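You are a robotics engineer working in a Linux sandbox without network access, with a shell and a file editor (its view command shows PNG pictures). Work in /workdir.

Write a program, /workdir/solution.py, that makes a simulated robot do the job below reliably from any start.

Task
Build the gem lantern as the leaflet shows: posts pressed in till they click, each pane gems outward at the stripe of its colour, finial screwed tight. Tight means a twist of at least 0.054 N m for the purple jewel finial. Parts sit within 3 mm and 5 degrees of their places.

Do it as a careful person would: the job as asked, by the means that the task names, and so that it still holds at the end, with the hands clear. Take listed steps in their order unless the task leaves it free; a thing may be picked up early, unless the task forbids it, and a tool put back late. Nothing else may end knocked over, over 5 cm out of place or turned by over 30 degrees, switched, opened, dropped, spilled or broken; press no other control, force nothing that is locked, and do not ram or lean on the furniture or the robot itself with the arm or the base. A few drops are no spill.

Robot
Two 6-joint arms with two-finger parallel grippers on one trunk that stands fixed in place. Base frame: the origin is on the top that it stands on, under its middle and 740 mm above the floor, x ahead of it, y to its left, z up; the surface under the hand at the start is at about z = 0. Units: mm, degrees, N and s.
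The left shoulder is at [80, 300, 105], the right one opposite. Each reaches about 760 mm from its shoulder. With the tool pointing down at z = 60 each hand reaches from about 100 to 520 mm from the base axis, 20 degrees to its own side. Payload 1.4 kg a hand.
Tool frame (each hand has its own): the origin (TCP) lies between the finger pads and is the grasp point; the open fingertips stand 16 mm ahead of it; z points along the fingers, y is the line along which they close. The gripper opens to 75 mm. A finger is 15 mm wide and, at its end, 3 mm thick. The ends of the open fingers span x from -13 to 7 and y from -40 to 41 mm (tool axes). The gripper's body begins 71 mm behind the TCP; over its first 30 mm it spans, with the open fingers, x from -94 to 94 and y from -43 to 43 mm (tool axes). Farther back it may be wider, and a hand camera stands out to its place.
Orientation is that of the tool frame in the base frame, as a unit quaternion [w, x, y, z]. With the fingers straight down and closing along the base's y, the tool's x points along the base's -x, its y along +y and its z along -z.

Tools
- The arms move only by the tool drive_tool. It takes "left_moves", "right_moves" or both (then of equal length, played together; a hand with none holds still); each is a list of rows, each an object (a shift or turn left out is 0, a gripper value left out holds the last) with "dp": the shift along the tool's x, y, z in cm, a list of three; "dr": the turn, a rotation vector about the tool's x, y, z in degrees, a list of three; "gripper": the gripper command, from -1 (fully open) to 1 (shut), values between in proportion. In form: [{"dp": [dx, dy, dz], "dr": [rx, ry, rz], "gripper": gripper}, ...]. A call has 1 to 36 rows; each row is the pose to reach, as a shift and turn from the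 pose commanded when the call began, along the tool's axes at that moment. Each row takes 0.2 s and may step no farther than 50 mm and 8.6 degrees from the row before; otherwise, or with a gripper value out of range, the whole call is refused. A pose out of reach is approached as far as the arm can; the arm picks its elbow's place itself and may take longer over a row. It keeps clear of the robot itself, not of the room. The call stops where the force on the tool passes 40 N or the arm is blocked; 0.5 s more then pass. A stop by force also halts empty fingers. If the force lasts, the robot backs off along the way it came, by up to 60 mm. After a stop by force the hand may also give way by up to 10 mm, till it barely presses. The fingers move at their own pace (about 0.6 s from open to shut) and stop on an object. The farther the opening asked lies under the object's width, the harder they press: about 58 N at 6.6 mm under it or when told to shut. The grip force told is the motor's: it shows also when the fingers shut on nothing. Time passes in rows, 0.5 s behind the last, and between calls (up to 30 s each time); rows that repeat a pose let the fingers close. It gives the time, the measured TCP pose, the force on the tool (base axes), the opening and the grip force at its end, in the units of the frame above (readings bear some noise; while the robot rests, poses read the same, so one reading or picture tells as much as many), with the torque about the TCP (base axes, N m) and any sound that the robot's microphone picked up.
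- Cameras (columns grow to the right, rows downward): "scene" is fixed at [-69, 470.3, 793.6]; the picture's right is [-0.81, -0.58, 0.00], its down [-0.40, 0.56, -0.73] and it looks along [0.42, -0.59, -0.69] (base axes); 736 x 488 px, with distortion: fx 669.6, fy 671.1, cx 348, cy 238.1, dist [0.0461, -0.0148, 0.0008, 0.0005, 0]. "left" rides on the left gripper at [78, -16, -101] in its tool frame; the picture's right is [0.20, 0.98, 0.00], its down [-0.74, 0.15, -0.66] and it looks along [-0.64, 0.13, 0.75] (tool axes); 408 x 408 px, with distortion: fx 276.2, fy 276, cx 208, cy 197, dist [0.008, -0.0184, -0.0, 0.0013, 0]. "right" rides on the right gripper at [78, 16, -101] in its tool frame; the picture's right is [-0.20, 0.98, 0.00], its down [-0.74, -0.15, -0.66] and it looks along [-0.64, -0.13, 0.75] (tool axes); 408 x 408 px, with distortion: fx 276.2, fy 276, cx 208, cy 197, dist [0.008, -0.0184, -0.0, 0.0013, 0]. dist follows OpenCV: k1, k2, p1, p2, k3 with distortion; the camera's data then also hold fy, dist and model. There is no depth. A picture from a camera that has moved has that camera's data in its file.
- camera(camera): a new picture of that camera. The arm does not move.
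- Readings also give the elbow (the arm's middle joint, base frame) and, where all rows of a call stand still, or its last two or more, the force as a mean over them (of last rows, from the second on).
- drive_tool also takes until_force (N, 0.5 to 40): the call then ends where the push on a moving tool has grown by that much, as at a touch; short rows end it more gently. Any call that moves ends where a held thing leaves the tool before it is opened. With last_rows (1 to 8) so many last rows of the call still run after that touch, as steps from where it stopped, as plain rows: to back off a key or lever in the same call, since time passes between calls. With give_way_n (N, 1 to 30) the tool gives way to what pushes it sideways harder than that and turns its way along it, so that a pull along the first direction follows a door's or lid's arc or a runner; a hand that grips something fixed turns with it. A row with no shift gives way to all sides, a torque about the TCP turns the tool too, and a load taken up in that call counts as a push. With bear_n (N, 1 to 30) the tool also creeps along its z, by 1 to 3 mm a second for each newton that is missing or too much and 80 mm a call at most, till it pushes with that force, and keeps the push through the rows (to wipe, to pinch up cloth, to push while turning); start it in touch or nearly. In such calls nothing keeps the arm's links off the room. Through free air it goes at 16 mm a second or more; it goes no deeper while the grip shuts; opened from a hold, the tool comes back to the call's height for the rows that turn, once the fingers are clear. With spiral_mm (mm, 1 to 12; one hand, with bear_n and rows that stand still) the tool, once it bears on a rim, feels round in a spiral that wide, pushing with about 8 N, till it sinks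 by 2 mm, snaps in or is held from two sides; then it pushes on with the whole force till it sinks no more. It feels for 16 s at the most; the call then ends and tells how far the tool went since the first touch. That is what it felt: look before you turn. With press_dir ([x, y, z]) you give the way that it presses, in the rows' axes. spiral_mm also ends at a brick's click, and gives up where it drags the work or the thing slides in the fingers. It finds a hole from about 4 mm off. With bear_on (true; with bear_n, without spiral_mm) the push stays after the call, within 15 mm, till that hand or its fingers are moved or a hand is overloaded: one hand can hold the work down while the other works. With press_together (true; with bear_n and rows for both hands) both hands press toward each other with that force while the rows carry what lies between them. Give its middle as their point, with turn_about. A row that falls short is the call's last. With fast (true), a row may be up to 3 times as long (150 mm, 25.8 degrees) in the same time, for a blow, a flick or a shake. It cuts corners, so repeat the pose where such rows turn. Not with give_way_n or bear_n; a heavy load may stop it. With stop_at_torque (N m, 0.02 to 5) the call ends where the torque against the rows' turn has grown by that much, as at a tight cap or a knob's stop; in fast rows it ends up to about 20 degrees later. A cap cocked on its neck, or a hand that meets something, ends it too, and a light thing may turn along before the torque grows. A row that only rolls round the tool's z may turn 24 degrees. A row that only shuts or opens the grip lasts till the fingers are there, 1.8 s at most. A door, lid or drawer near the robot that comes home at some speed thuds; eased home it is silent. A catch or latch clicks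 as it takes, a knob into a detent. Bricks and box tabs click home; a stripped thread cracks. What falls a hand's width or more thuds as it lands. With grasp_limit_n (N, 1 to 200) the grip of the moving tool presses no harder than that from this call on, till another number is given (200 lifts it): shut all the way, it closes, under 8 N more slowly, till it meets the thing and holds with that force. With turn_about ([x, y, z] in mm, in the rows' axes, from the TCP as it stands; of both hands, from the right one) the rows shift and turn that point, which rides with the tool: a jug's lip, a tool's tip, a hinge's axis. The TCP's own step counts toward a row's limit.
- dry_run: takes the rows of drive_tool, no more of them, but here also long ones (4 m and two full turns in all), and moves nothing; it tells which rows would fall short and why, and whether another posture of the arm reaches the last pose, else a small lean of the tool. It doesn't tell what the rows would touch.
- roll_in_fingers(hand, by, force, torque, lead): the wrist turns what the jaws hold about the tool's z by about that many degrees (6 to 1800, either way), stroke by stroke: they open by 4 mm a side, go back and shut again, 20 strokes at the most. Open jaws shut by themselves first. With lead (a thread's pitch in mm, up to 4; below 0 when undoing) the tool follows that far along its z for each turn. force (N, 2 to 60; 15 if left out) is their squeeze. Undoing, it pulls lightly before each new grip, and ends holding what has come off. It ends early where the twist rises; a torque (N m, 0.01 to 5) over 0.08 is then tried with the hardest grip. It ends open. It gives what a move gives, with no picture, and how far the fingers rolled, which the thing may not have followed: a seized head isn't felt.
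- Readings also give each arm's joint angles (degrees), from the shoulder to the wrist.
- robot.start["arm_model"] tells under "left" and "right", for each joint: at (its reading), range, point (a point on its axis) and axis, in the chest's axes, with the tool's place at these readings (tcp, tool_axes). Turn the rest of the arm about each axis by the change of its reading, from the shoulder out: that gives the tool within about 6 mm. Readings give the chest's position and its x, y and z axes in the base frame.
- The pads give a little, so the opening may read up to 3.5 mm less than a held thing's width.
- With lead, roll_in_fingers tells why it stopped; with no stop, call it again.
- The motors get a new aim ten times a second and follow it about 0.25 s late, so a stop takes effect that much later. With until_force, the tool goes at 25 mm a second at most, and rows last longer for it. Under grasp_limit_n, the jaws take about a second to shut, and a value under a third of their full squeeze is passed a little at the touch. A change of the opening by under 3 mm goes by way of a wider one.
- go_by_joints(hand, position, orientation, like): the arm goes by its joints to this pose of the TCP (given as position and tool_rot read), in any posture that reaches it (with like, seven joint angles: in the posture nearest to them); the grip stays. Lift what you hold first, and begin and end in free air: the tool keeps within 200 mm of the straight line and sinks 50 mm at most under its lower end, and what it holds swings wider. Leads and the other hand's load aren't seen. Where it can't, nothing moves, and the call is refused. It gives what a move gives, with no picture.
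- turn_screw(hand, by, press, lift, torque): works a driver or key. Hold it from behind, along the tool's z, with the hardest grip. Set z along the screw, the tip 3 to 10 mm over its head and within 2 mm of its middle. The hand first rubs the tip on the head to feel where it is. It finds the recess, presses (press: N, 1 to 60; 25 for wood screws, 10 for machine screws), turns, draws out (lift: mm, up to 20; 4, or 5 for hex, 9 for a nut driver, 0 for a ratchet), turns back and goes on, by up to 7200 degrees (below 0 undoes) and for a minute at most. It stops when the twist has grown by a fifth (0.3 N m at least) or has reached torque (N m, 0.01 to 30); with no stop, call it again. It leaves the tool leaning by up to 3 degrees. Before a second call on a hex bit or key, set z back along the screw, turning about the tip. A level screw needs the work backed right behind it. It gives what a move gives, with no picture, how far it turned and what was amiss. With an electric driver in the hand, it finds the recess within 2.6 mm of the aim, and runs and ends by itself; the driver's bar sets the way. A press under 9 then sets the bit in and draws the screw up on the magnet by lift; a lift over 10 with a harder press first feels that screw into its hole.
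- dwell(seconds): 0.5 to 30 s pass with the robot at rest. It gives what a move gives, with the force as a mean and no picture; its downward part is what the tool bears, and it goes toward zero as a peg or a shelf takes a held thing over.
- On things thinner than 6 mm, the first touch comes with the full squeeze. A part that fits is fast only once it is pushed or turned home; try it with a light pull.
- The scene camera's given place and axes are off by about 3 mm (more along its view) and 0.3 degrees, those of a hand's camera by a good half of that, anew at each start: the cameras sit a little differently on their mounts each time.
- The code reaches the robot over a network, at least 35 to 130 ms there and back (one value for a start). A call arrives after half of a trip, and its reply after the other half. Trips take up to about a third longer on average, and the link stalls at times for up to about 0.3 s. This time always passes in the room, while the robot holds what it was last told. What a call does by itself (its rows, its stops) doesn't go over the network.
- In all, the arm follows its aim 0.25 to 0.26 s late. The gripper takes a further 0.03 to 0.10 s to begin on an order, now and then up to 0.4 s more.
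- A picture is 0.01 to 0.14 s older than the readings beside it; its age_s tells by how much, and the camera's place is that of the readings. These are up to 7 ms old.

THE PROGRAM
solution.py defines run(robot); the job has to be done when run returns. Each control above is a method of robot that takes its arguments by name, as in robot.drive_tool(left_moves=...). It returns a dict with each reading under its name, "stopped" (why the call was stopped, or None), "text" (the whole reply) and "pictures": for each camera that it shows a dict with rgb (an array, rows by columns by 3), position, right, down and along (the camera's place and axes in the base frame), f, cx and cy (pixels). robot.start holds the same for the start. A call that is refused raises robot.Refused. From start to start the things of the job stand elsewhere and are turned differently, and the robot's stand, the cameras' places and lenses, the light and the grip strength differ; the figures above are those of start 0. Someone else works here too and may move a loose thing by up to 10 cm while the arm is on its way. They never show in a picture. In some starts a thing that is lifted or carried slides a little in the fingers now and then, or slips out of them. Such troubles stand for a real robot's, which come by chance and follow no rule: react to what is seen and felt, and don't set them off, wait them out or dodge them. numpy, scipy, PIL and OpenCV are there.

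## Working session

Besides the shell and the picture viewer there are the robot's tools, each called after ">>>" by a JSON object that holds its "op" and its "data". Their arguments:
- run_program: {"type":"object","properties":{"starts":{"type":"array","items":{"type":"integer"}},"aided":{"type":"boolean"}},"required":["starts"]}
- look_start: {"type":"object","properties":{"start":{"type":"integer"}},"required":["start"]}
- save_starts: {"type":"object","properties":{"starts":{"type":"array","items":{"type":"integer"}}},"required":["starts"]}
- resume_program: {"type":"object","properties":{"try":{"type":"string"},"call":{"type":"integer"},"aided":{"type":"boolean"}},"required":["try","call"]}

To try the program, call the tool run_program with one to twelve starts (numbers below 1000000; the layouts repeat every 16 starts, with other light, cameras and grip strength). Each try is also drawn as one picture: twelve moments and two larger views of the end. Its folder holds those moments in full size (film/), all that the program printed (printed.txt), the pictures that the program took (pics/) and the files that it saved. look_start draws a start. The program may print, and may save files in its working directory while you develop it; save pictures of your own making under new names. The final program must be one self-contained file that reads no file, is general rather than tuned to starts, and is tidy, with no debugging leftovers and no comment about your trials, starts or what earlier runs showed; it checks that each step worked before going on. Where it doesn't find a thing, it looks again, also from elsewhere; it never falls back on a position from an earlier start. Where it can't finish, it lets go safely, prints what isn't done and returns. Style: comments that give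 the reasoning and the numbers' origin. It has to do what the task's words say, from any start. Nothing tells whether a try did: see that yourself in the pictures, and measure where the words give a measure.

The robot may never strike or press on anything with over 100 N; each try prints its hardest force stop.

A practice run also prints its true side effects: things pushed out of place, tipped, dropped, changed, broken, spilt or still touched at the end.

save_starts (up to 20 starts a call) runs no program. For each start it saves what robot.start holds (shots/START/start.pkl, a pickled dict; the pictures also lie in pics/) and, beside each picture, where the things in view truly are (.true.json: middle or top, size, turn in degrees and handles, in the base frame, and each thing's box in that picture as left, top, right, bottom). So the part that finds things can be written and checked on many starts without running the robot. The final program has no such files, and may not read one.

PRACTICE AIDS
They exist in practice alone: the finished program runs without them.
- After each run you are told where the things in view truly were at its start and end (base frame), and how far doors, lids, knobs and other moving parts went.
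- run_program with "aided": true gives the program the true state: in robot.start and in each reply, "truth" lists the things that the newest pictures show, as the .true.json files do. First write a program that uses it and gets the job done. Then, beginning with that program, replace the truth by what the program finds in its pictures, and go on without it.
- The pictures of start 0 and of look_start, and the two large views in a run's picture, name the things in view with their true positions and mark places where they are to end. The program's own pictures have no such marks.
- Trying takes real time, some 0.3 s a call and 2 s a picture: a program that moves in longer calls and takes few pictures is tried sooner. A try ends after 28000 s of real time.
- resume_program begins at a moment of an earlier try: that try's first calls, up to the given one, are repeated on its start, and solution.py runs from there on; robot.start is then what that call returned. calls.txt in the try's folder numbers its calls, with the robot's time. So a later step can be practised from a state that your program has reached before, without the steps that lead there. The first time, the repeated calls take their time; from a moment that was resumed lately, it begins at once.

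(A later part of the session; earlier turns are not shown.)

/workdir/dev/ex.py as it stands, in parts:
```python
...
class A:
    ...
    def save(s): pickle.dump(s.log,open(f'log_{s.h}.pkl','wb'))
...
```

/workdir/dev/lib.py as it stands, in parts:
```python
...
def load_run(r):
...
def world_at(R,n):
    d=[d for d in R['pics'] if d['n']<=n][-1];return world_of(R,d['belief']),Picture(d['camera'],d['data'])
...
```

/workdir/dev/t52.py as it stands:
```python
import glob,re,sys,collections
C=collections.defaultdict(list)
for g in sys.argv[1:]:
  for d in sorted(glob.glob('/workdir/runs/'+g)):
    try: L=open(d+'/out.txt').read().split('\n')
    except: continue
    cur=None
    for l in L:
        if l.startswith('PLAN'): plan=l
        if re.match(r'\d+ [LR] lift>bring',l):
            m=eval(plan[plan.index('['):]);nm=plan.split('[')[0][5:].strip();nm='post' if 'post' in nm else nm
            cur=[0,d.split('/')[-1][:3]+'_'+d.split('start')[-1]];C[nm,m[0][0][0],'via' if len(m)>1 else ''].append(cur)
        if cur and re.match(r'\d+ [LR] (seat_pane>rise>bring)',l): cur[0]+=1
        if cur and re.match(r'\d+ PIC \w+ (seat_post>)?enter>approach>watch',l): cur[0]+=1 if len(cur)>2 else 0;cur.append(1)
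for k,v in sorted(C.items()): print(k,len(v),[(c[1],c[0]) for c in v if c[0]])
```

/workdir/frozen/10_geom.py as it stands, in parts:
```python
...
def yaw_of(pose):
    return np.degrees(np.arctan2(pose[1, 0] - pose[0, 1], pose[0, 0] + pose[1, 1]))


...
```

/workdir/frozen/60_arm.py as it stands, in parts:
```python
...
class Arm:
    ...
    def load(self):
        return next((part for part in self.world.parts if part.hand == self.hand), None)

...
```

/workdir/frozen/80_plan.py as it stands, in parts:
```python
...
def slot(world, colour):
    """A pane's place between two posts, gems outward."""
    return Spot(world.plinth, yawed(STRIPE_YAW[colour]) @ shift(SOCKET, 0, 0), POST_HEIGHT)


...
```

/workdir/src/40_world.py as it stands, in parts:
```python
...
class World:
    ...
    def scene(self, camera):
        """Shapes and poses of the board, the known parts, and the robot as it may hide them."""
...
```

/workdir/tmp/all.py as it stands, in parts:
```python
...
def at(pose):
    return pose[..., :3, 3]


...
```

```bash
cd /workdir/dev; W=150 ./lg.sh 040_start140 0 15; python ck.py '040*'; python t52.py '040*'; python t62.py '040*'; ls ../runs/040_start140/pics/*.png; python - <<'E'
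from PIL import Image
import glob
fs=[f for f in sorted(glob.glob('/workdir/runs/040_start140/pics/*scene.png'))]
ims=[Image.open(f) for f in fs[:4]]
W,H=ims[0].size;m=Image.new('RGB',(2*W,2*H))
for i,im in enumerate(ims): m.paste(im,(i%2*W,i//2*H))
m.save('/workdir/tmp/a.png')
E
sed -n 1,75p ../src/70_find.py
```

```text
1 R get_bearings>follow 15 t5 [248.7 -299.8 322.5] F [-0.3 -0.5 0.2] tz 0.03 w 75.0 g0 
2 L get_bearings>follow 13 t8 [249.3 299.6 322.7] F [0.1 0.7 -1. ] tz -0.03 w 74.9 g0 
3 R get_bearings>find_elbow_room>follow 13 t11 [251.4 -210. 202.8] F [-0.4 -0. -0.3] tz 0.01 w 75.0 g0 
4 PIC right get_bearings>find_elbow_room
5 R get_bearings>find_elbow_room>follow 13 t16 [248.2 -299.6 322.1] F [-0.1 -0.6 -1.2] tz 0.02 w 75.0 g0 
6 R get_bearings>sweep>park>travel>follow 9 t18 [230.8 -380. 323.2] F [0.1 0.7 -0.6] tz 0.01 w 75.0 g0 
7 L get_bearings>sweep>park>travel>follow 10 t21 [221.8 394.2 322.6] F [-0.3 0.5 -0.2] tz -0.01 w 74.9 g0 
8 PIC scene get_bearings>sweep
9 R get_bearings>sweep>park>travel>follow 13 t25 [225.1 -207.9 322.8] F [0.5 -0.7 -0.3] tz 0.01 w 75.0 g0 
10 L get_bearings>sweep>park>travel>follow 15 t29 [213.6 192.6 324.3] F [0.2 0.7 1.1] tz -0.03 w 74.9 g0 
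11 PIC scene get_bearings>sweep
12 R get_bearings>sweep>park>travel>follow 13 t33 [229.7 -380.4 323.9] F [0.5 0.7 -1. ] tz -0.01 w 75.0 g0 
13 L get_bearings>sweep>park>travel>follow 21 t38 [107.6 480.4 321.9] F [0.6 -0.3 -0.7] tz 0.01 w 74.9 g0 
14 PIC scene get_bearings>sweep
! Gave up: the plinth is nowhere to be seen on its board
15 L stand_clear>park>travel>follow 12 t42 [223.5 394.6 323. ] F [-0. 0.6 -0.1] tz -0.04 w 74.9 g0 
! Not done: plinth, candle, post 1, post 2, post 3, post 4, blue pane, yellow pane, red pane, green pane, roof, finial
40_start140 7 worst shift (448.3, 'purple jewel finial') yaw 180.0 tilt 2
40_start141 11 worst shift (1.1, 'battery candle') yaw 1.0 tilt 0
40_start142 11 worst shift (1.5, 'battery candle') yaw 1.0 tilt 0
40_start143 11 worst shift (1.1, 'battery candle') yaw 1.0 tilt 1
40_start147 11 worst shift (1.6, 'blue gem pane') yaw 1.0 tilt 1
40_start148 11 worst shift (1.1, 'battery candle') yaw 1.0 tilt 1
40_start149 11 worst shift (1.2, 'yellow gem pane') yaw 1.0 tilt 1
40_start150 11 worst shift (1.0, 'red gem pane') yaw 1.0 tilt 1
40_start151 11 worst shift (1.5, 'battery candle') yaw 1.0 tilt 1
040_start70 11 worst shift (1.1, 'battery candle') yaw 1.0 tilt 1
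('blue pane', 'l', '') 6 []
('blue pane', 'l', 'via') 4 []
('blue pane', 'r', '') 3 []
('candle', 'l', '') 1 []
('candle', 'r', '') 8 []
('finial', 'l', '') 2 []
('finial', 'r', '') 7 []
('finial', 'r', 'via') 1 []
('green pane', 'l', '') 3 []
('green pane', 'r', '') 6 []
('post', 'l', '') 23 []
('post', 'r', '') 13 []
('red pane', 'r', '') 9 []
('roof', 'l', '') 3 []
('roof', 'r', '') 7 []
('yellow pane', 'l', '') 6 []
('yellow pane', 'l', 'via') 3 [('040_147', 3)]
('yellow pane', 'r', '') 3 []
candle [(0, 2, 1.0), (0.5, 4, 1.0), (0.8, 2, 1.0), (1.2, 1, 1.0)]
post [(0, 13, 1.0), (0.5, 14, 1.0), (0.8, 5, 1.0), (1.2, 2, 1.0), (1.7, 2, 0.0)]
roof [(0, 3, 1.0), (0.5, 4, 1.0), (0.8, 2, 1.0)]
../runs/040_start140/pics/000_left.png
../runs/040_start140/pics/000_right.png
../runs/040_start140/pics/000_scene.png
../runs/040_start140/pics/005_right.png
../runs/040_start140/pics/011_scene.png
../runs/040_start140/pics/015_scene.png
../runs/040_start140/pics/019_scene.png
# ---------------------------------------------------------------- finding things

def grid(*axes):
    """All combinations of some lists of values, one flat array for each list."""
    return [values.ravel() for values in np.meshgrid(*axes, indexing="ij")]


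def top_view(picture, camera, xs, ys, height):
    """The picture's log colours on a level plane, and where the picture covers that plane."""
    points = np.stack(np.broadcast_arrays(xs[:, None], ys[None, :], float(height)), -1)
    local = carry(inv(camera), points)
    pixels = picture.pixel(local)
    return sample(picture.tone, pixels), picture.holds(pixels) & (local[..., 2] > 30), points


def plinth_in(picture, camera):
    """The plinth's pose in the camera's parent frame, from the pattern of its four stripes."""
    cell = 3.0
    xs, ys = np.arange(-400, 400, cell), np.arange(-800, 500, cell)
    tone, covered, _ = top_view(picture, camera, xs, ys, PLINTH_TOP)
    hue = tone[..., 1:] - cv2.blur(tone[..., 1:], (61, 61)) / 2
    maps = {}
    for colour in STRIPE_YAW:
        own = PAINT_TONE[PAINTS.index(colour), 1:] - [0.04, 0.1]
        likeness = np.clip(hue @ own / (own @ own) * 2 - 0.5, 0, 1) * (unit(hue) @ unit(own) > 0.85)
        maps[colour] = (likeness * covered).astype(np.float32)
    window = np.stack(np.meshgrid(*[np.arange(-30, 31) * cell] * 2, indexing="ij"), -1)
    best = (0.0, None)
    for yaw in range(0, 360, 6):
        total = 0
        for colour, side in STRIPE_YAW.items():
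            u, v = np.moveaxis(np.abs(window @ yawed(yaw + side)[:2, :2] - [57, 0]), -1, 0)
            stripe, around = (u < 7) & (v < 30), (u < 16) & (v < 42)
            kernel = stripe / stripe.sum() - (around & ~stripe) / (around & ~stripe).sum()
            total = total + np.maximum(cv2.filter2D(maps[colour], -1, kernel), 0)
        i, j = np.unravel_index(total.argmax(), total.shape)
        if total[i, j] > best[0]:
            best = total[i, j], shift(xs[i], ys[j], PLINTH_TOP) @ yawed(yaw)
    return best[1] if best[0] > 1.3 else None


# For each kind of part: the radius of the patch that it makes from above, and its attitudes at rest.
# Besides the plain ones, a candle rests on rim and flame, and a finial on its collar or crown.
PATCH = {"candle": 19, "post": 16, "pane": 38, "roof": 58, "finial": 11}
ATTITUDES = {"candle": [(0, [0]), (90, range(0, 360, 24)), (131, range(0, 360, 30))],
             "post": [(0, range(0, 90, 30)), (90, range(0, 360, 15))],
             "pane": [(90, range(0, 180, 15)), (-90, range(0, 180, 15))],
             "roof": [(0, range(0, 90, 15))],
             "finial": [(0, [0, 22]), (180, [0, 22]),
                        *((tilt, range(0, 360, 30)) for tilt in (72, 90, 131))]}


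def ring_mean(values, weights, inner, outer):
    """The weighted mean between two radii round each cell, and the mean weight there."""
    span = np.arange(-int(outer), int(outer) + 1)
    radius = np.hypot(*np.meshgrid(span, span))
    ring = ((radius >= inner) & (radius <= outer)).astype(np.float32)
    total, weight = (cv2.filter2D(image.astype(np.float32), -1, ring / ring.sum(),
                                  borderType=cv2.BORDER_CONSTANT) for image in (values * weights, weights))
    return total / np.maximum(weight, 0.01), weight


def patches_in(view, part, nearest):
    """Places where bare table, board or plinth should be, but something of a part's colour and size is.

    The search begins at x = nearest. The clearest patches come first.
    """
    picture, camera, scene = view
    cell = 3.0
    radius = PATCH[part.kind] / cell
    tone, covered, points = top_view(picture, camera, np.arange(nearest, 330, cell),
                                     np.arange(WALL_Y, BOARD_Y[1] + 35, cell), 25)
    expected = np.full(covered.shape, -1)
    expected[covered] = cast(scene, at(camera), points[covered] - at(camera))[1][:, 3]
    bare, odd, tint = np.zeros(covered.shape, bool), np.zeros_like(tone), np.zeros(3)
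```

View /workdir/tmp/a.png

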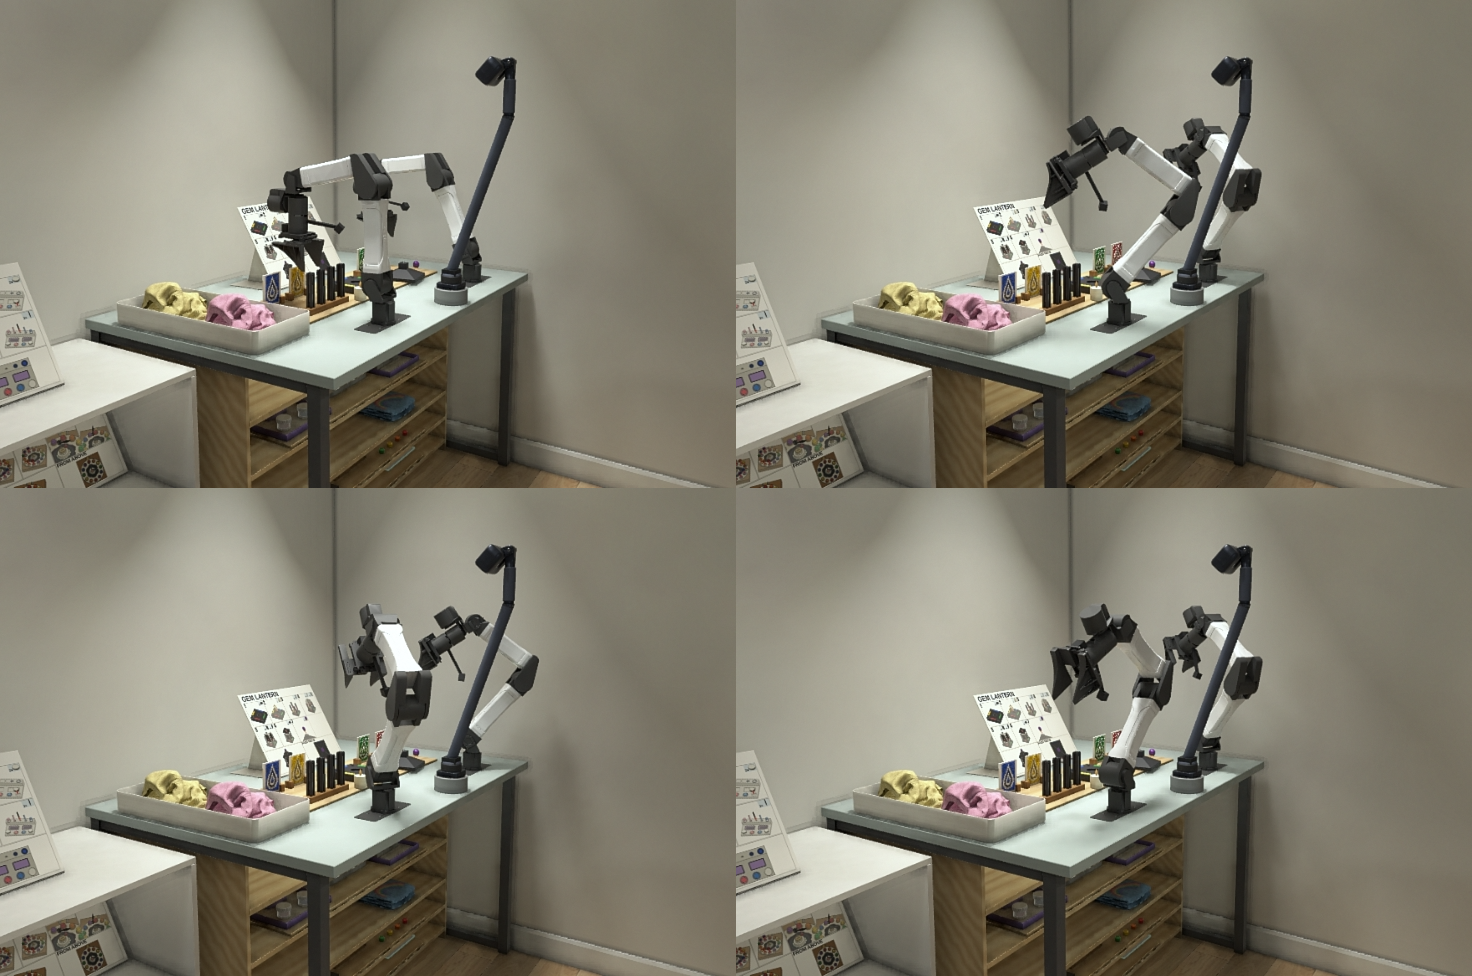

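```bash
cd /workdir/dev && cat > t67.py <<'E'
import glob,json,numpy as np
S={}
for f in glob.glob('/workdir/shots/*/pics/000_scene.json')+glob.glob('/workdir/runs/*/pics/000_scene.json'):
    s=int(f.split('/')[3].split('start')[-1]);d=json.load(open(f));S[s]=(np.array(d['position']),np.array(d['along']),d['f'])
print(len(S))
for s,(p,a,f) in sorted(S.items(),key=lambda v:-v[1][1][2])[:10]: print(s,s%16,p,a,f)
E
python t67.py; cat > t68.py <<'E'
from lib import *
for d in sorted(glob.glob('/workdir/runs/040*')):
    R=load_run(d.split('/')[-1]);w,_=world_at(R,9999)
    print(d[-8:],at(w.stand)[:2].round(1),round(yaw_of(w.stand),1),'L',w.state[w.slot['left','foot']].round(1),'R',w.state[w.slot['right','foot']].round(1),'S',w.state[w.slot['scene']].round(1))
E
python t68.py; sed -n '/def best_move/,$p' ../src/30_vision.py; grep -n "stand" ../src/*.py | grep -v '"""\|#' | cut -c1-150
```

```text
190
140 12 [-827.8 1818.2  518.1] [ 0.5396 -0.8258 -0.1637] 669.6
291 3 [-194.4 1022.3  451.3] [ 0.4205 -0.8787 -0.226 ] 669.6
237 13 [-470.  1282.3  734. ] [ 0.4833 -0.8015 -0.3522] 669.6
245 5 [-92.6 741.1 541.7] [ 0.4465 -0.7651 -0.4639] 669.6
68 4 [168.5 925.2 524.4] [ 0.1239 -0.8721 -0.4734] 669.6
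219 11 [-599.4  635.6  825. ] [ 0.6444 -0.5928 -0.483 ] 669.6
103 7 [-243.5  483.5  714.5] [ 0.5958 -0.5929 -0.5418] 669.6
123 11 [-473.6  667.2  935.4] [ 0.5485 -0.6155 -0.566 ] 669.6
148 4 [189.2 870.8 645.7] [ 0.0983 -0.8108 -0.5771] 669.6
132 4 [201.1 868.2 652.7] [ 0.0809 -0.807  -0.585 ] 669.6
start140 [-290.  -74.] 0.0 L [0. 0. 0. 0. 0. 0.] R [0. 0. 0. 0. 0. 0.] S [0. 0. 0. 0. 0. 0.]
start141 [-311.   54.] 0.2 L [-21.6  -1.5   3.8   0.3  -0.3   0. ] R [17.6 -2.   0.1 -0.2 -1.  -0.4] S [-6.2 -2.2 -3.6  0.   0.1  0.1]
start142 [-301.5  101.3] -0.4 L [-10.9   3.4   0.5   0.1  -1.5   0.1] R [-15.7   5.4   1.3   0.2  -1.3   0.3] S [-6.4  3.9  5.8  0.1  0.3 -0.1]
start143 [-316.4  202.7] 0.1 L [22.6  0.9 -0.8  0.2 -0.5 -0.5] R [21.3 -0.8 -1.3 -0.1 -1.3 -0.7] S [ 6.9 -5.3  1.5 -0.2 -0.3  0.1]
start147 [-306.4  103. ] -0.6 L [-11.5   0.2  -0.5   0.2  -0.2   0.1] R [-2.4  4.  -1.6  0.1 -1.   0.3] S [ 4.6 10.5 16.4  0.3 -0.3 -0.3]
start148 [-308.5  -93.2] -0.5 L [19.6 -1.5 -2.9  0.2 -0.6 -0.2] R [-2.8 -2.   1.4 -0.  -1.2  0.2] S [10.5  0.3 -4.1  0.1 -0.4 -0.3]
start149 [-309.9  -42. ] 0.1 L [ 6.  -3.   0.4 -0.2  0.2 -0.3] R [12.4 -2.4 -1.7 -0.  -0.6 -0.1] S [ 0.8  3.4 -1.   0.4 -0.  -0. ]
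start150 [-268.5 -144.5] 0.1 L [ 8.3  0.  -1.4 -0.1 -1.1  0.2] R [ 7.  -1.2 -0.6 -0.1 -0.8 -0.1] S [ 2.5 -5.2 -5.4 -0.2 -0.2  0. ]
start151 [-310.7  203.5] 0.0 L [12.4  0.5 -0.6  0.2 -0.7  0. ] R [-6.4  3.  -2.  -0.  -0.3  0. ] S [ 7.  -1.  -6.   0.  -0.4  0. ]
_start70 [-256.5 -150.1] -0.2 L [-5.4  6.  -1.8 -0.1 -1.1  0.3] R [-2.7  4.8  1.6 -0.1 -0.8  0.1] S [-6.4  1.3  1.5  0.   0.2 -0.1]
    def best_move(self, mean, spread, wide):
        """The most likely move under a normal prior. A wide search starts from many draws."""
        stiffness = np.linalg.inv(spread + 1e-8 * np.eye(6))
        starts, blurs = [np.zeros(6)], [1.2, 0.8, 0.6, 0.6]
        if wide:
            doubt = np.sqrt(((self.rate @ spread) * self.rate).sum(1))
            self.search(int(np.clip(3 * np.percentile(doubt, 80), 5, 70)))
            blur = np.clip(np.median(doubt) / 3.5, 1.2, 6)
            draws = np.random.default_rng(0).multivariate_normal(mean, 1.3 * spread, 900,
                                                                 check_valid="ignore")
            scores = np.hstack([self.score(some, blur) for some in np.split(draws, 9)])
            starts += list(draws[np.argsort(-scores)[:12]])
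            blurs = list(np.geomspace(blur, 0.6, 9))
        else:
            self.search(5)
        moves = []
        for move in starts:
            for blur in blurs:
                information, pull = self.evidence(move, blur)
                move = np.linalg.solve(information + stiffness, pull + stiffness @ mean)
            moves.append(move)
        return max(moves, key=lambda move: self.merit(move, mean, spread))


../src/40_world.py:37:        self.stand = shift(-300, WALL_Y + 420, 0)
../src/40_world.py:86:        return self.state.copy(), self.spread.copy(), self.stand, self.plinth.anchor
../src/40_world.py:90:        self.stand, self.plinth.anchor = belief[2:]
../src/40_world.py:112:        return self.stand @ pivot(ARM_FOOT * [1, SIDE[hand], 0], nudge(state[self.slot[hand, "foot"]]))
../src/40_world.py:134:            return self.stand @ picture.told @ nudge(state[self.slot["scene"]])
../src/40_world.py:188:        scene.append((STAND, self.stand))
../src/50_room.py:67:        solids += [(solid, world.stand) for solid in STAND.solids]
../src/60_arm.py:66:        return self.world.stand[:3, :3] @ force
../src/75_scout.py:102:            world.stand = shift(-rough[0, 3], -rough[1, 3] - 40, 0) @ world.stand
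../src/75_scout.py:113:        world.stand = home @ inv(rough) @ world.stand
../src/75_scout.py:116:        world.stand = home @ inv(world.pose(world.plinth)) @ world.stand
../src/75_scout.py:204:        fits = [fits_at(view, part, patch)[0] for patch in patches_in(view, part, self.world.stand[0, 3])]
../src/75_scout.py:266:            patches = [patch for patch in patches_in(view, part, world.stand[0, 3])
../src/80_plan.py:8:    in a rack or holder, it stands `sunk` that deep.
../src/80_plan.py:121:    things = [(STAND, world.stand)] + [(other.shape, world.pose(other)) for other in others]
../src/80_plan.py:134:        merit = np.minimum(room, 60) - norm(places - carry(world.stand, [330, y, 0])) / 5 - 999 * (room < 8)
../src/95_run.py:90:    def stand_clear(self):
../src/95_run.py:104:    builder.stand_clear()
```

>>> {"op": "save_starts", "data": {"starts": [300,316,332,348,364,380,396,412,428,444,460,476,492,309,325,341,357,373,389,405]}}

```text
shots/300: start.pkl, pics/000_scene.true.json, pics/000_right.true.json, pics/000_left.true.json
shots/316: start.pkl, pics/000_scene.true.json, pics/000_right.true.json, pics/000_left.true.json
shots/332: start.pkl, pics/000_scene.true.json, pics/000_right.true.json, pics/000_left.true.json
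shots/348: start.pkl, pics/000_scene.true.json, pics/000_right.true.json, pics/000_left.true.json
shots/364: start.pkl, pics/000_scene.true.json, pics/000_right.true.json, pics/000_left.true.json
shots/380: start.pkl, pics/000_scene.true.json, pics/000_right.true.json, pics/000_left.true.json
shots/396: start.pkl, pics/000_scene.true.json, pics/000_right.true.json, pics/000_left.true.json
shots/412: start.pkl, pics/000_scene.true.json, pics/000_right.true.json, pics/000_left.true.json
shots/428: start.pkl, pics/000_scene.true.json, pics/000_right.true.json, pics/000_left.true.json
shots/444: start.pkl, pics/000_scene.true.json, pics/000_right.true.json, pics/000_left.true.json
shots/460: start.pkl, pics/000_scene.true.json, pics/000_right.true.json, pics/000_left.true.json
shots/476: start.pkl, pics/000_scene.true.json, pics/000_right.true.json, pics/000_left.true.json
shots/492: start.pkl, pics/000_scene.true.json, pics/000_right.true.json, pics/000_left.true.json
shots/309: start.pkl, pics/000_scene.true.json, pics/000_right.true.json, pics/000_left.true.json
shots/325: start.pkl, pics/000_scene.true.json, pics/000_right.true.json, pics/000_left.true.json
shots/341: start.pkl, pics/000_scene.true.json, pics/000_right.true.json, pics/000_left.true.json
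shots/357: start.pkl, pics/000_scene.true.json, pics/000_right.true.json, pics/000_left.true.json
shots/373: start.pkl, pics/000_scene.true.json, pics/000_right.true.json, pics/000_left.true.json
shots/389: start.pkl, pics/000_scene.true.json, pics/000_right.true.json, pics/000_left.true.json
shots/405: start.pkl, pics/000_scene.true.json, pics/000_right.true.json, pics/000_left.true.json
```

```bash
cd /workdir && sed -n 75,202p src/70_find.py; sed -n 34,169p src/80_plan.py; grep -n "world.parts\|self.parts\|known()" src/*.py | cut -c1-140
```

```text
    bare, odd, tint = np.zeros(covered.shape, bool), np.zeros_like(tone), np.zeros(3)
    for paint in map(PAINTS.index, ["room", "wood"] + ["black"] * bool(part.hint)):
        area = ndimage.binary_erosion(expected == paint)
        if area.sum() > 4 * np.pi * radius**2 + 500 and PAINTS[paint] != "black":
            usual = np.median(tone[area], 0)
            odd[area], tint = tone[area] - usual, usual - PAINT_TONE[paint]
        else:
            odd[area] = tone[area] - tint - PAINT_TONE[paint]
        bare |= area
    # Shadows and grain are wider than the part, so a wide median takes them out.
    coarse = cv2.medianBlur(np.clip(odd * 100 + 128, 0, 255).astype(np.uint8), 2 * int(3 * radius) + 1)
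    unusual = np.clip(norm((odd - (coarse - 128.0) / 100) / [0.09, 0.04, 0.045]) - 1, 0, 1)
    alike = 0
    for paint in {solid.paint for solid in part.shape.solids if solid.radius > 14}:
        leeway = 0.07 + 0.3 * norm(PAINT_TONE[paint, 1:])
        distance = norm((tone - tint - PAINT_TONE[paint]) / [0.45, leeway, leeway])
        alike = np.maximum(alike, np.clip(2.3 - distance, 0, 1))
    inside, seen = ring_mean(unusual * alike, bare, 0, radius)
    around, free = ring_mean(unusual * alike, bare, 1.6 * radius, 2.8 * radius)
    strength = (inside - 1.5 * around) * np.sqrt(np.maximum(seen, 0)) * (0.7 + 0.3 * free)
    patches = []
    while strength.max() > 0.22 and len(patches) < 6:
        patches.append(points[np.unravel_index(strength.argmax(), strength.shape)])
        strength[norm(points - patches[-1]) < 40 + PATCH[part.kind]] = 0
    return patches


def over_board(points):
    """How far points lie inside the board's outline; negative outside."""
    x, y = points[..., 0], points[..., 1]
    return np.min([x - BOARD_X[0], BOARD_X[1] - x, y - BOARD_Y[0], BOARD_Y[1] - y], 0)


def resting(shape, pose):
    """The pose, raised or lowered until the shape touches the table or the board."""
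    points = carry(pose, np.vstack([shape.point, shape.corners]))
    return shift(0, 0, (BOARD_TOP * (over_board(points) > 0) - points[:, 2]).max()) @ pose


def guesses_at(part, eye, patch):
    """Poses in which a part may rest so that its middle is seen in line with a patch."""

    def in_line(height):
        return eye + (patch - eye) * (eye[2] - height) / (eye - patch)[2]

    def off_centre(floor):
        return np.abs(in_line(floor + part.shape.bulk[2])[:2]).max()

    shape, guesses = part.shape, []
    inward = [over_board(patch + step) - over_board(patch) for step in np.eye(3)]
    on_edge = abs(over_board(patch)) < PATCH[part.kind] + 15
    floors = [0, BOARD_TOP] if on_edge else [BOARD_TOP * (over_board(patch) > 0)]
    if part.hint:  # what slips over the lantern stays on the plinth; the roof stays on the posts
        lantern = PLINTH_TOP + POST_HEIGHT * (part.kind == "roof")
        floors = ([floor for floor in floors if off_centre(floor) > 66]
                  + [lantern] * bool(off_centre(lantern) < 80)) or floors
    for tilt, yaws in ATTITUDES[part.kind]:
        stances = [(np.eye(4), floor) for floor in floors]
        if on_edge and tilt == 0:
            # Half on the board and half on the table, it leans away from the board.
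            lean = np.degrees(BOARD_TOP / (1.4 * PATCH[part.kind]))
            stances.append((turn(np.cross(inward, UP) * lean), 0))
        for (lean, floor), yaw in itertools.product(stances, yaws):
            pose = lean @ yawed(yaw) @ about(1, tilt) @ shift(-shape.bulk)
            guesses.append(shift(in_line(floor - carry(pose, shape.corners)[:, 2].min())) @ pose)
    return guesses


Fit = collections.namedtuple("Fit", "merit share pose spread")


def spread_of(*sigma):
    return np.diag(np.square(sigma, dtype=float) + 1e-6)


def fit(view, shape, pose, spread):
    """Fits a shape to one view, from a guess with some covariance (in mm and degrees)."""
    picture, camera, scene = view
    total = np.zeros(6)
    for step in range(3):
        edges = Edges(picture, camera, [(shape, pose), *scene], 0)
        if edges.count < 8:
            return Fit(0, 0, pose, spread)
        move = edges.best_move(-total, spread, wide=step == 0)
        total += move
        pose = shift(move[:3]) @ pivot(edges.centre, turn(move[3:])) @ pose
    narrowed = inv(inv(spread) + edges.evidence(move, 0.6)[0])
    # An edge proves little where a known thing has one too.
    sides = np.vstack([edges.pixel - 2 * edges.across, edges.pixel + 2 * edges.across])
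    before, after = np.split(cast(scene, at(camera), picture.rays(sides) @ camera[:3, :3].T)[1], 2)
    edges.vote[(before != after).any(1)] *= 0.1
    return Fit(edges.merit(move, move - total, spread), edges.share(move), pose, narrowed)


def ranked(fits):
    return sorted(fits, key=lambda one: -one.merit)


def fits_at(view, part, patch):
    """How well each attitude of a part explains a patch, the best first."""
    aside = 3 + PATCH[part.kind] / 4
    rise, lean = (4, 7) if part.hint else (1, 3)  # what has fallen may lean on something
    spread = spread_of(aside, aside, rise, lean, lean, 8)
    guesses = guesses_at(part, at(view.camera), patch)
    fits = ranked(fit(view, part.shape, guess, spread) for guess in guesses)
    if part.kind == "post":  # the patch may be anywhere along it
        guesses = [fits[0].pose @ shift(0, 0, slide) @ pivot(POST.middle, about(0, flip))
                   for slide, flip in zip(*grid(range(-45, 46, 15), (0, 180)))]
        fits += [fit(view, POST, guess, spread) for guess in guesses]
    return ranked(fits)


def refit(view, shape, old):
    """Takes a fit on to another view, whose camera's place is about 1 mm off."""
    return fit(view, shape, old.pose, 2 * old.spread + spread_of(1, 1, 0.5, 1, 1, 1))


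def face_hue(view, pose):
    """The colour of a pane's gems, as a direction, weighted by how much of them shows."""
    ys, zs = grid(np.linspace(-24, 24, 9), np.linspace(28, 90, 9))
    points = carry(pose, np.c_[np.full(len(ys), 3.0), ys, zs])
    pixels = view.picture.pixel(carry(inv(view.camera), points))
    eye = at(view.camera)
    shows = (cast(view.scene, eye, points - eye)[0] > 1) & view.picture.holds(pixels)
    hues = sample(view.picture.tone, pixels[None])[0, :, 1:] - PAINT_TONE[PAINTS.index("white"), 1:]
    return shows @ hues / len(shows)


def spot_of(world, part):
    """The spot at which a part rests now."""
    pose = world.pose(part)
    depth = POST_HEIGHT if part.kind == "pane" and part.base else GRIPS[part.kind].sunk
    return Spot(part.base, inv(world.pose(part.base)) @ pose, depth if tilt_of(pose) < 30 else 0)


def lift_from(spot):
    """How far a part has to rise to be free; over the posts the arm has little height to spare."""
    return float(np.clip(spot.depth + 12, 28, POST_HEIGHT + 8))


def lifted(pose, height, lean=0.0):
    """A part's pose some way above its rest.

    An upright hand can't reach as high as a pane has to go. The 5 mm funnels let the pane lean as
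    it enters; below them it may use only half of the grooves' 1.4 mm of play, or it would jam.
    """
    limit = np.degrees(np.arctan2(0.7, POST_HEIGHT - 5 - height)) * np.clip(height / 60, 0, 1)
    return shift(UP * height) @ pose @ about(1, np.clip(lean, -limit, limit))


def best_lean(world, hand, pose, lift, grasps):
    """For each grasp, the lean that serves best on the way up, and the joints' room with it."""
    leans = np.array([0, -3, 3, -6, 6, -9, 9] if lift > 60 else [0])
    heights = (0, 76, 82, 88, lift) if lift > 60 else (0, lift)
    room = np.array([np.min([joint_room(world.joints_for(hand, lifted(pose, height, lean) @ grasps))
                             for height in heights], 0) for lean in leans])
    best = (np.minimum(room, 5).T - np.abs(leans) / 10).argmax(-1)
    return leans[best], np.choose(best, room)


def grasp_costs(world, part, spot):
    """How awkward each hand, yaw and variant is for a part at a spot; infinite where impossible."""
    grip = GRIPS[part.kind]
    pose, lift = world.pose(spot.base) @ spot.pose, lift_from(spot)
    grasps = grip.grasps.reshape(-1, 4, 4)
    tools = pose @ grasps
    pads = carry(grasps, [[0, 0, PAD]])[:, 0]
    # The pads close about level, the tool points downward, and the part stays clear of the palm.
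    sound = ((np.abs(tools[:, 2, 1]) < 0.4) & (tools[:, 2, 2] < -0.3)
             & (carry(inv(grasps), part.shape.corners)[..., 2].min(1) > -56))
    costs = np.full((len(HANDS), len(tools)), np.inf)
    for cost, hand in zip(costs, HANDS):
        lean, room = best_lean(world, hand, pose, lift, grasps)
        usable = np.flatnonzero(sound & (room > 1))
        if len(usable):
            obstacles = Obstacles(world, hand, [part], other_parked=True)
            joints = [world.joints_for(hand, shift(UP * z) @ tools[usable]) for z in (0, min(lift, 35))]
            gap = np.min([obstacles.hand_gaps(rows, grip.opening) for rows in joints], (0, 2))
            awkward = (((180 - tilt_of(tools[usable])) / 45)**2 + 3 * np.abs(tools[usable, 2, 1])
                       + (lean[usable] / 10)**2 + np.maximum(60 - joints[0][:, 2], 0) / 60
                       + 2 / room[usable] + 2 / np.maximum(gap, 1) + norm(pads[usable] - pads[0]) / 100)
            cost[usable] = np.where(gap > 1.5, awkward, np.inf)
        for move in part.failed:
            if move.hand == hand:
                cost += 0.5 + 1.5 * (norm(rotvec(inv(move.grasp) @ grasps)) < 12)
    costs = costs.reshape(len(HANDS), len(grip.yaws), -1)
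    steps = int(spot.twist * len(grip.yaws) / 360)
    return np.max([np.roll(costs, step, axis=1) for step in range(steps + 1)], 0)


def best_move(part, here, there, spot):
    """The best one grasp for both ends of a move, given the costs at each of them."""
    grip = GRIPS[part.kind]
    total = here[:, :, None] + there[:, None]
    if part.kind == "pane":  # all other parts look the same from each of their yaws
        total[:, ~np.eye(len(grip.yaws), dtype=bool)] = np.inf
    hand, first, second, variant = np.unravel_index(total.argmin(), total.shape)
    return Move(total.min(), HANDS[hand], grip.grasps[first, variant],
                spot._replace(pose=spot.pose @ yawed(grip.yaws[second] - grip.yaws[first])))


def slot(world, colour):
    """A pane's place between two posts, gems outward."""
    return Spot(world.plinth, yawed(STRIPE_YAW[colour]) @ shift(SOCKET, 0, 0), POST_HEIGHT)


def stops_for(world, part):
    """Spots where a part can be set down, to be taken anew by another hand or grasp."""
    others = [other for other in world.known() if other is not part]
    if part.kind == "pane":
        spots = [slot(world, colour) for colour in STRIPE_YAW if all(post.built for post in world.posts)]
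        spots += [Spot(None, shift(at(holder)), GRIPS["pane"].sunk) for holder in HOLDERS]
        return [spot._replace(pose=spot.pose @ yawed(facing)) for spot in spots for facing in (0, 180)
                if all(norm(at(world.pose(other)) - at(world.pose(spot.base) @ spot.pose)) > 20
                       for other in others)]
    things = [(STAND, world.stand)] + [(other.shape, world.pose(other)) for other in others]
    taken = np.vstack([BOARD.point[BOARD.solid > 0], *(carry(pose, shape.point) for shape, pose in things)])
    places = np.stack(grid(np.arange(-200, 130, 20), np.arange(-360, 361, 20), [0]), 1)
    size = {"roof": 90, "post": 56}.get(part.kind, 35)
    room = np.array([norm((taken - place)[:, :2]).min() for place in places]) - size
    room[(np.abs(over_board(places)) < size) | (norm(places - at(world.pose(world.plinth))) < 100)] = -999
    attitudes = [] if part.kind == "post" else [np.eye(4)]
    # So close to the table a hand can tip a part by only 60 degrees; let go at 120, it lies down.
    tilt = tilt_of(world.pose(part))
    attitudes += [yawed(yaw) @ about(1, lying) @ shift(-part.shape.bulk)
                  for lying, least in ((90, 45), (120, 150)) if tilt > least for yaw in range(0, 360, 60)]
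    spots = []
    for y in (0, -200, 200):  # about 330 mm ahead of the robot, a hand can take most attitudes
        merit = np.minimum(room, 60) - norm(places - carry(world.stand, [330, y, 0])) / 5 - 999 * (room < 8)
        best = merit.argmax()
        spots += [Spot(None, resting(part.shape, shift(places[best]) @ attitude))
                  for attitude in attitudes if room[best] >= 8]
        room[norm(places - places[best]) < 60] = -999
    return spots


def plan(world, part, goal):
    """The cheapest chain of moves that takes a part to a goal; empty if there is none."""
    spots = [goal, spot_of(world, part), *stops_for(world, part)]

    @functools.cache
    def costs_at(k):
        return grasp_costs(world, part, spots[k])

    order = itertools.count()
    queue = [(0.0, next(order), 1, [])]
    done = set()
    while queue:
        total, _, here, moves = heapq.heappop(queue)
        if here == 0:
            return moves
        if here in done:
            continue
        done.add(here)
        for k in sorted(set(range(len(spots))) - done):
            move = best_move(part, costs_at(here), costs_at(k), spots[k])
            if np.isfinite(move.cost):
                cost = total + move.cost + REGRASP * (k > 0)
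                heapq.heappush(queue, (cost, next(order), k, moves + [move]))
            if k == 0 and move.cost < REGRASP + 1:
                break
    return []


src/40_world.py:45:        self.parts = [self.plinth, self.candle, *self.posts, *self.panes.values(), self.roof,
src/40_world.py:47:        names = ["scene", *itertools.product(HANDS, self.PRIORS), *self.parts]
src/40_world.py:165:        for other in self.parts:
src/40_world.py:170:        return [part for part in self.parts if part.anchor is not None]
src/40_world.py:187:        scene = [(BOARD, np.eye(4))] + [(part.shape, self.pose(part)) for part in self.known()]
src/40_world.py:204:        body = 0 if part is None else 1 + self.known().index(part)
src/50_room.py:69:        for part in world.known():
src/50_room.py:73:        for part in world.parts:
src/60_arm.py:61:        return next((part for part in self.world.parts if part.hand == self.hand), None)
src/75_scout.py:30:        others = [(part.shape, world.pose(part)) for part in world.known() if part is not ignore]
src/75_scout.py:107:        for part in world.known():
src/75_scout.py:191:            if part in world.known():
src/75_scout.py:197:            if part not in world.known():
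src/80_plan.py:114:    others = [other for other in world.known() if other is not part]
src/95_run.py:106:    missing = [part.name for part in world.parts if not part.built and part is not world.leaflet]
```

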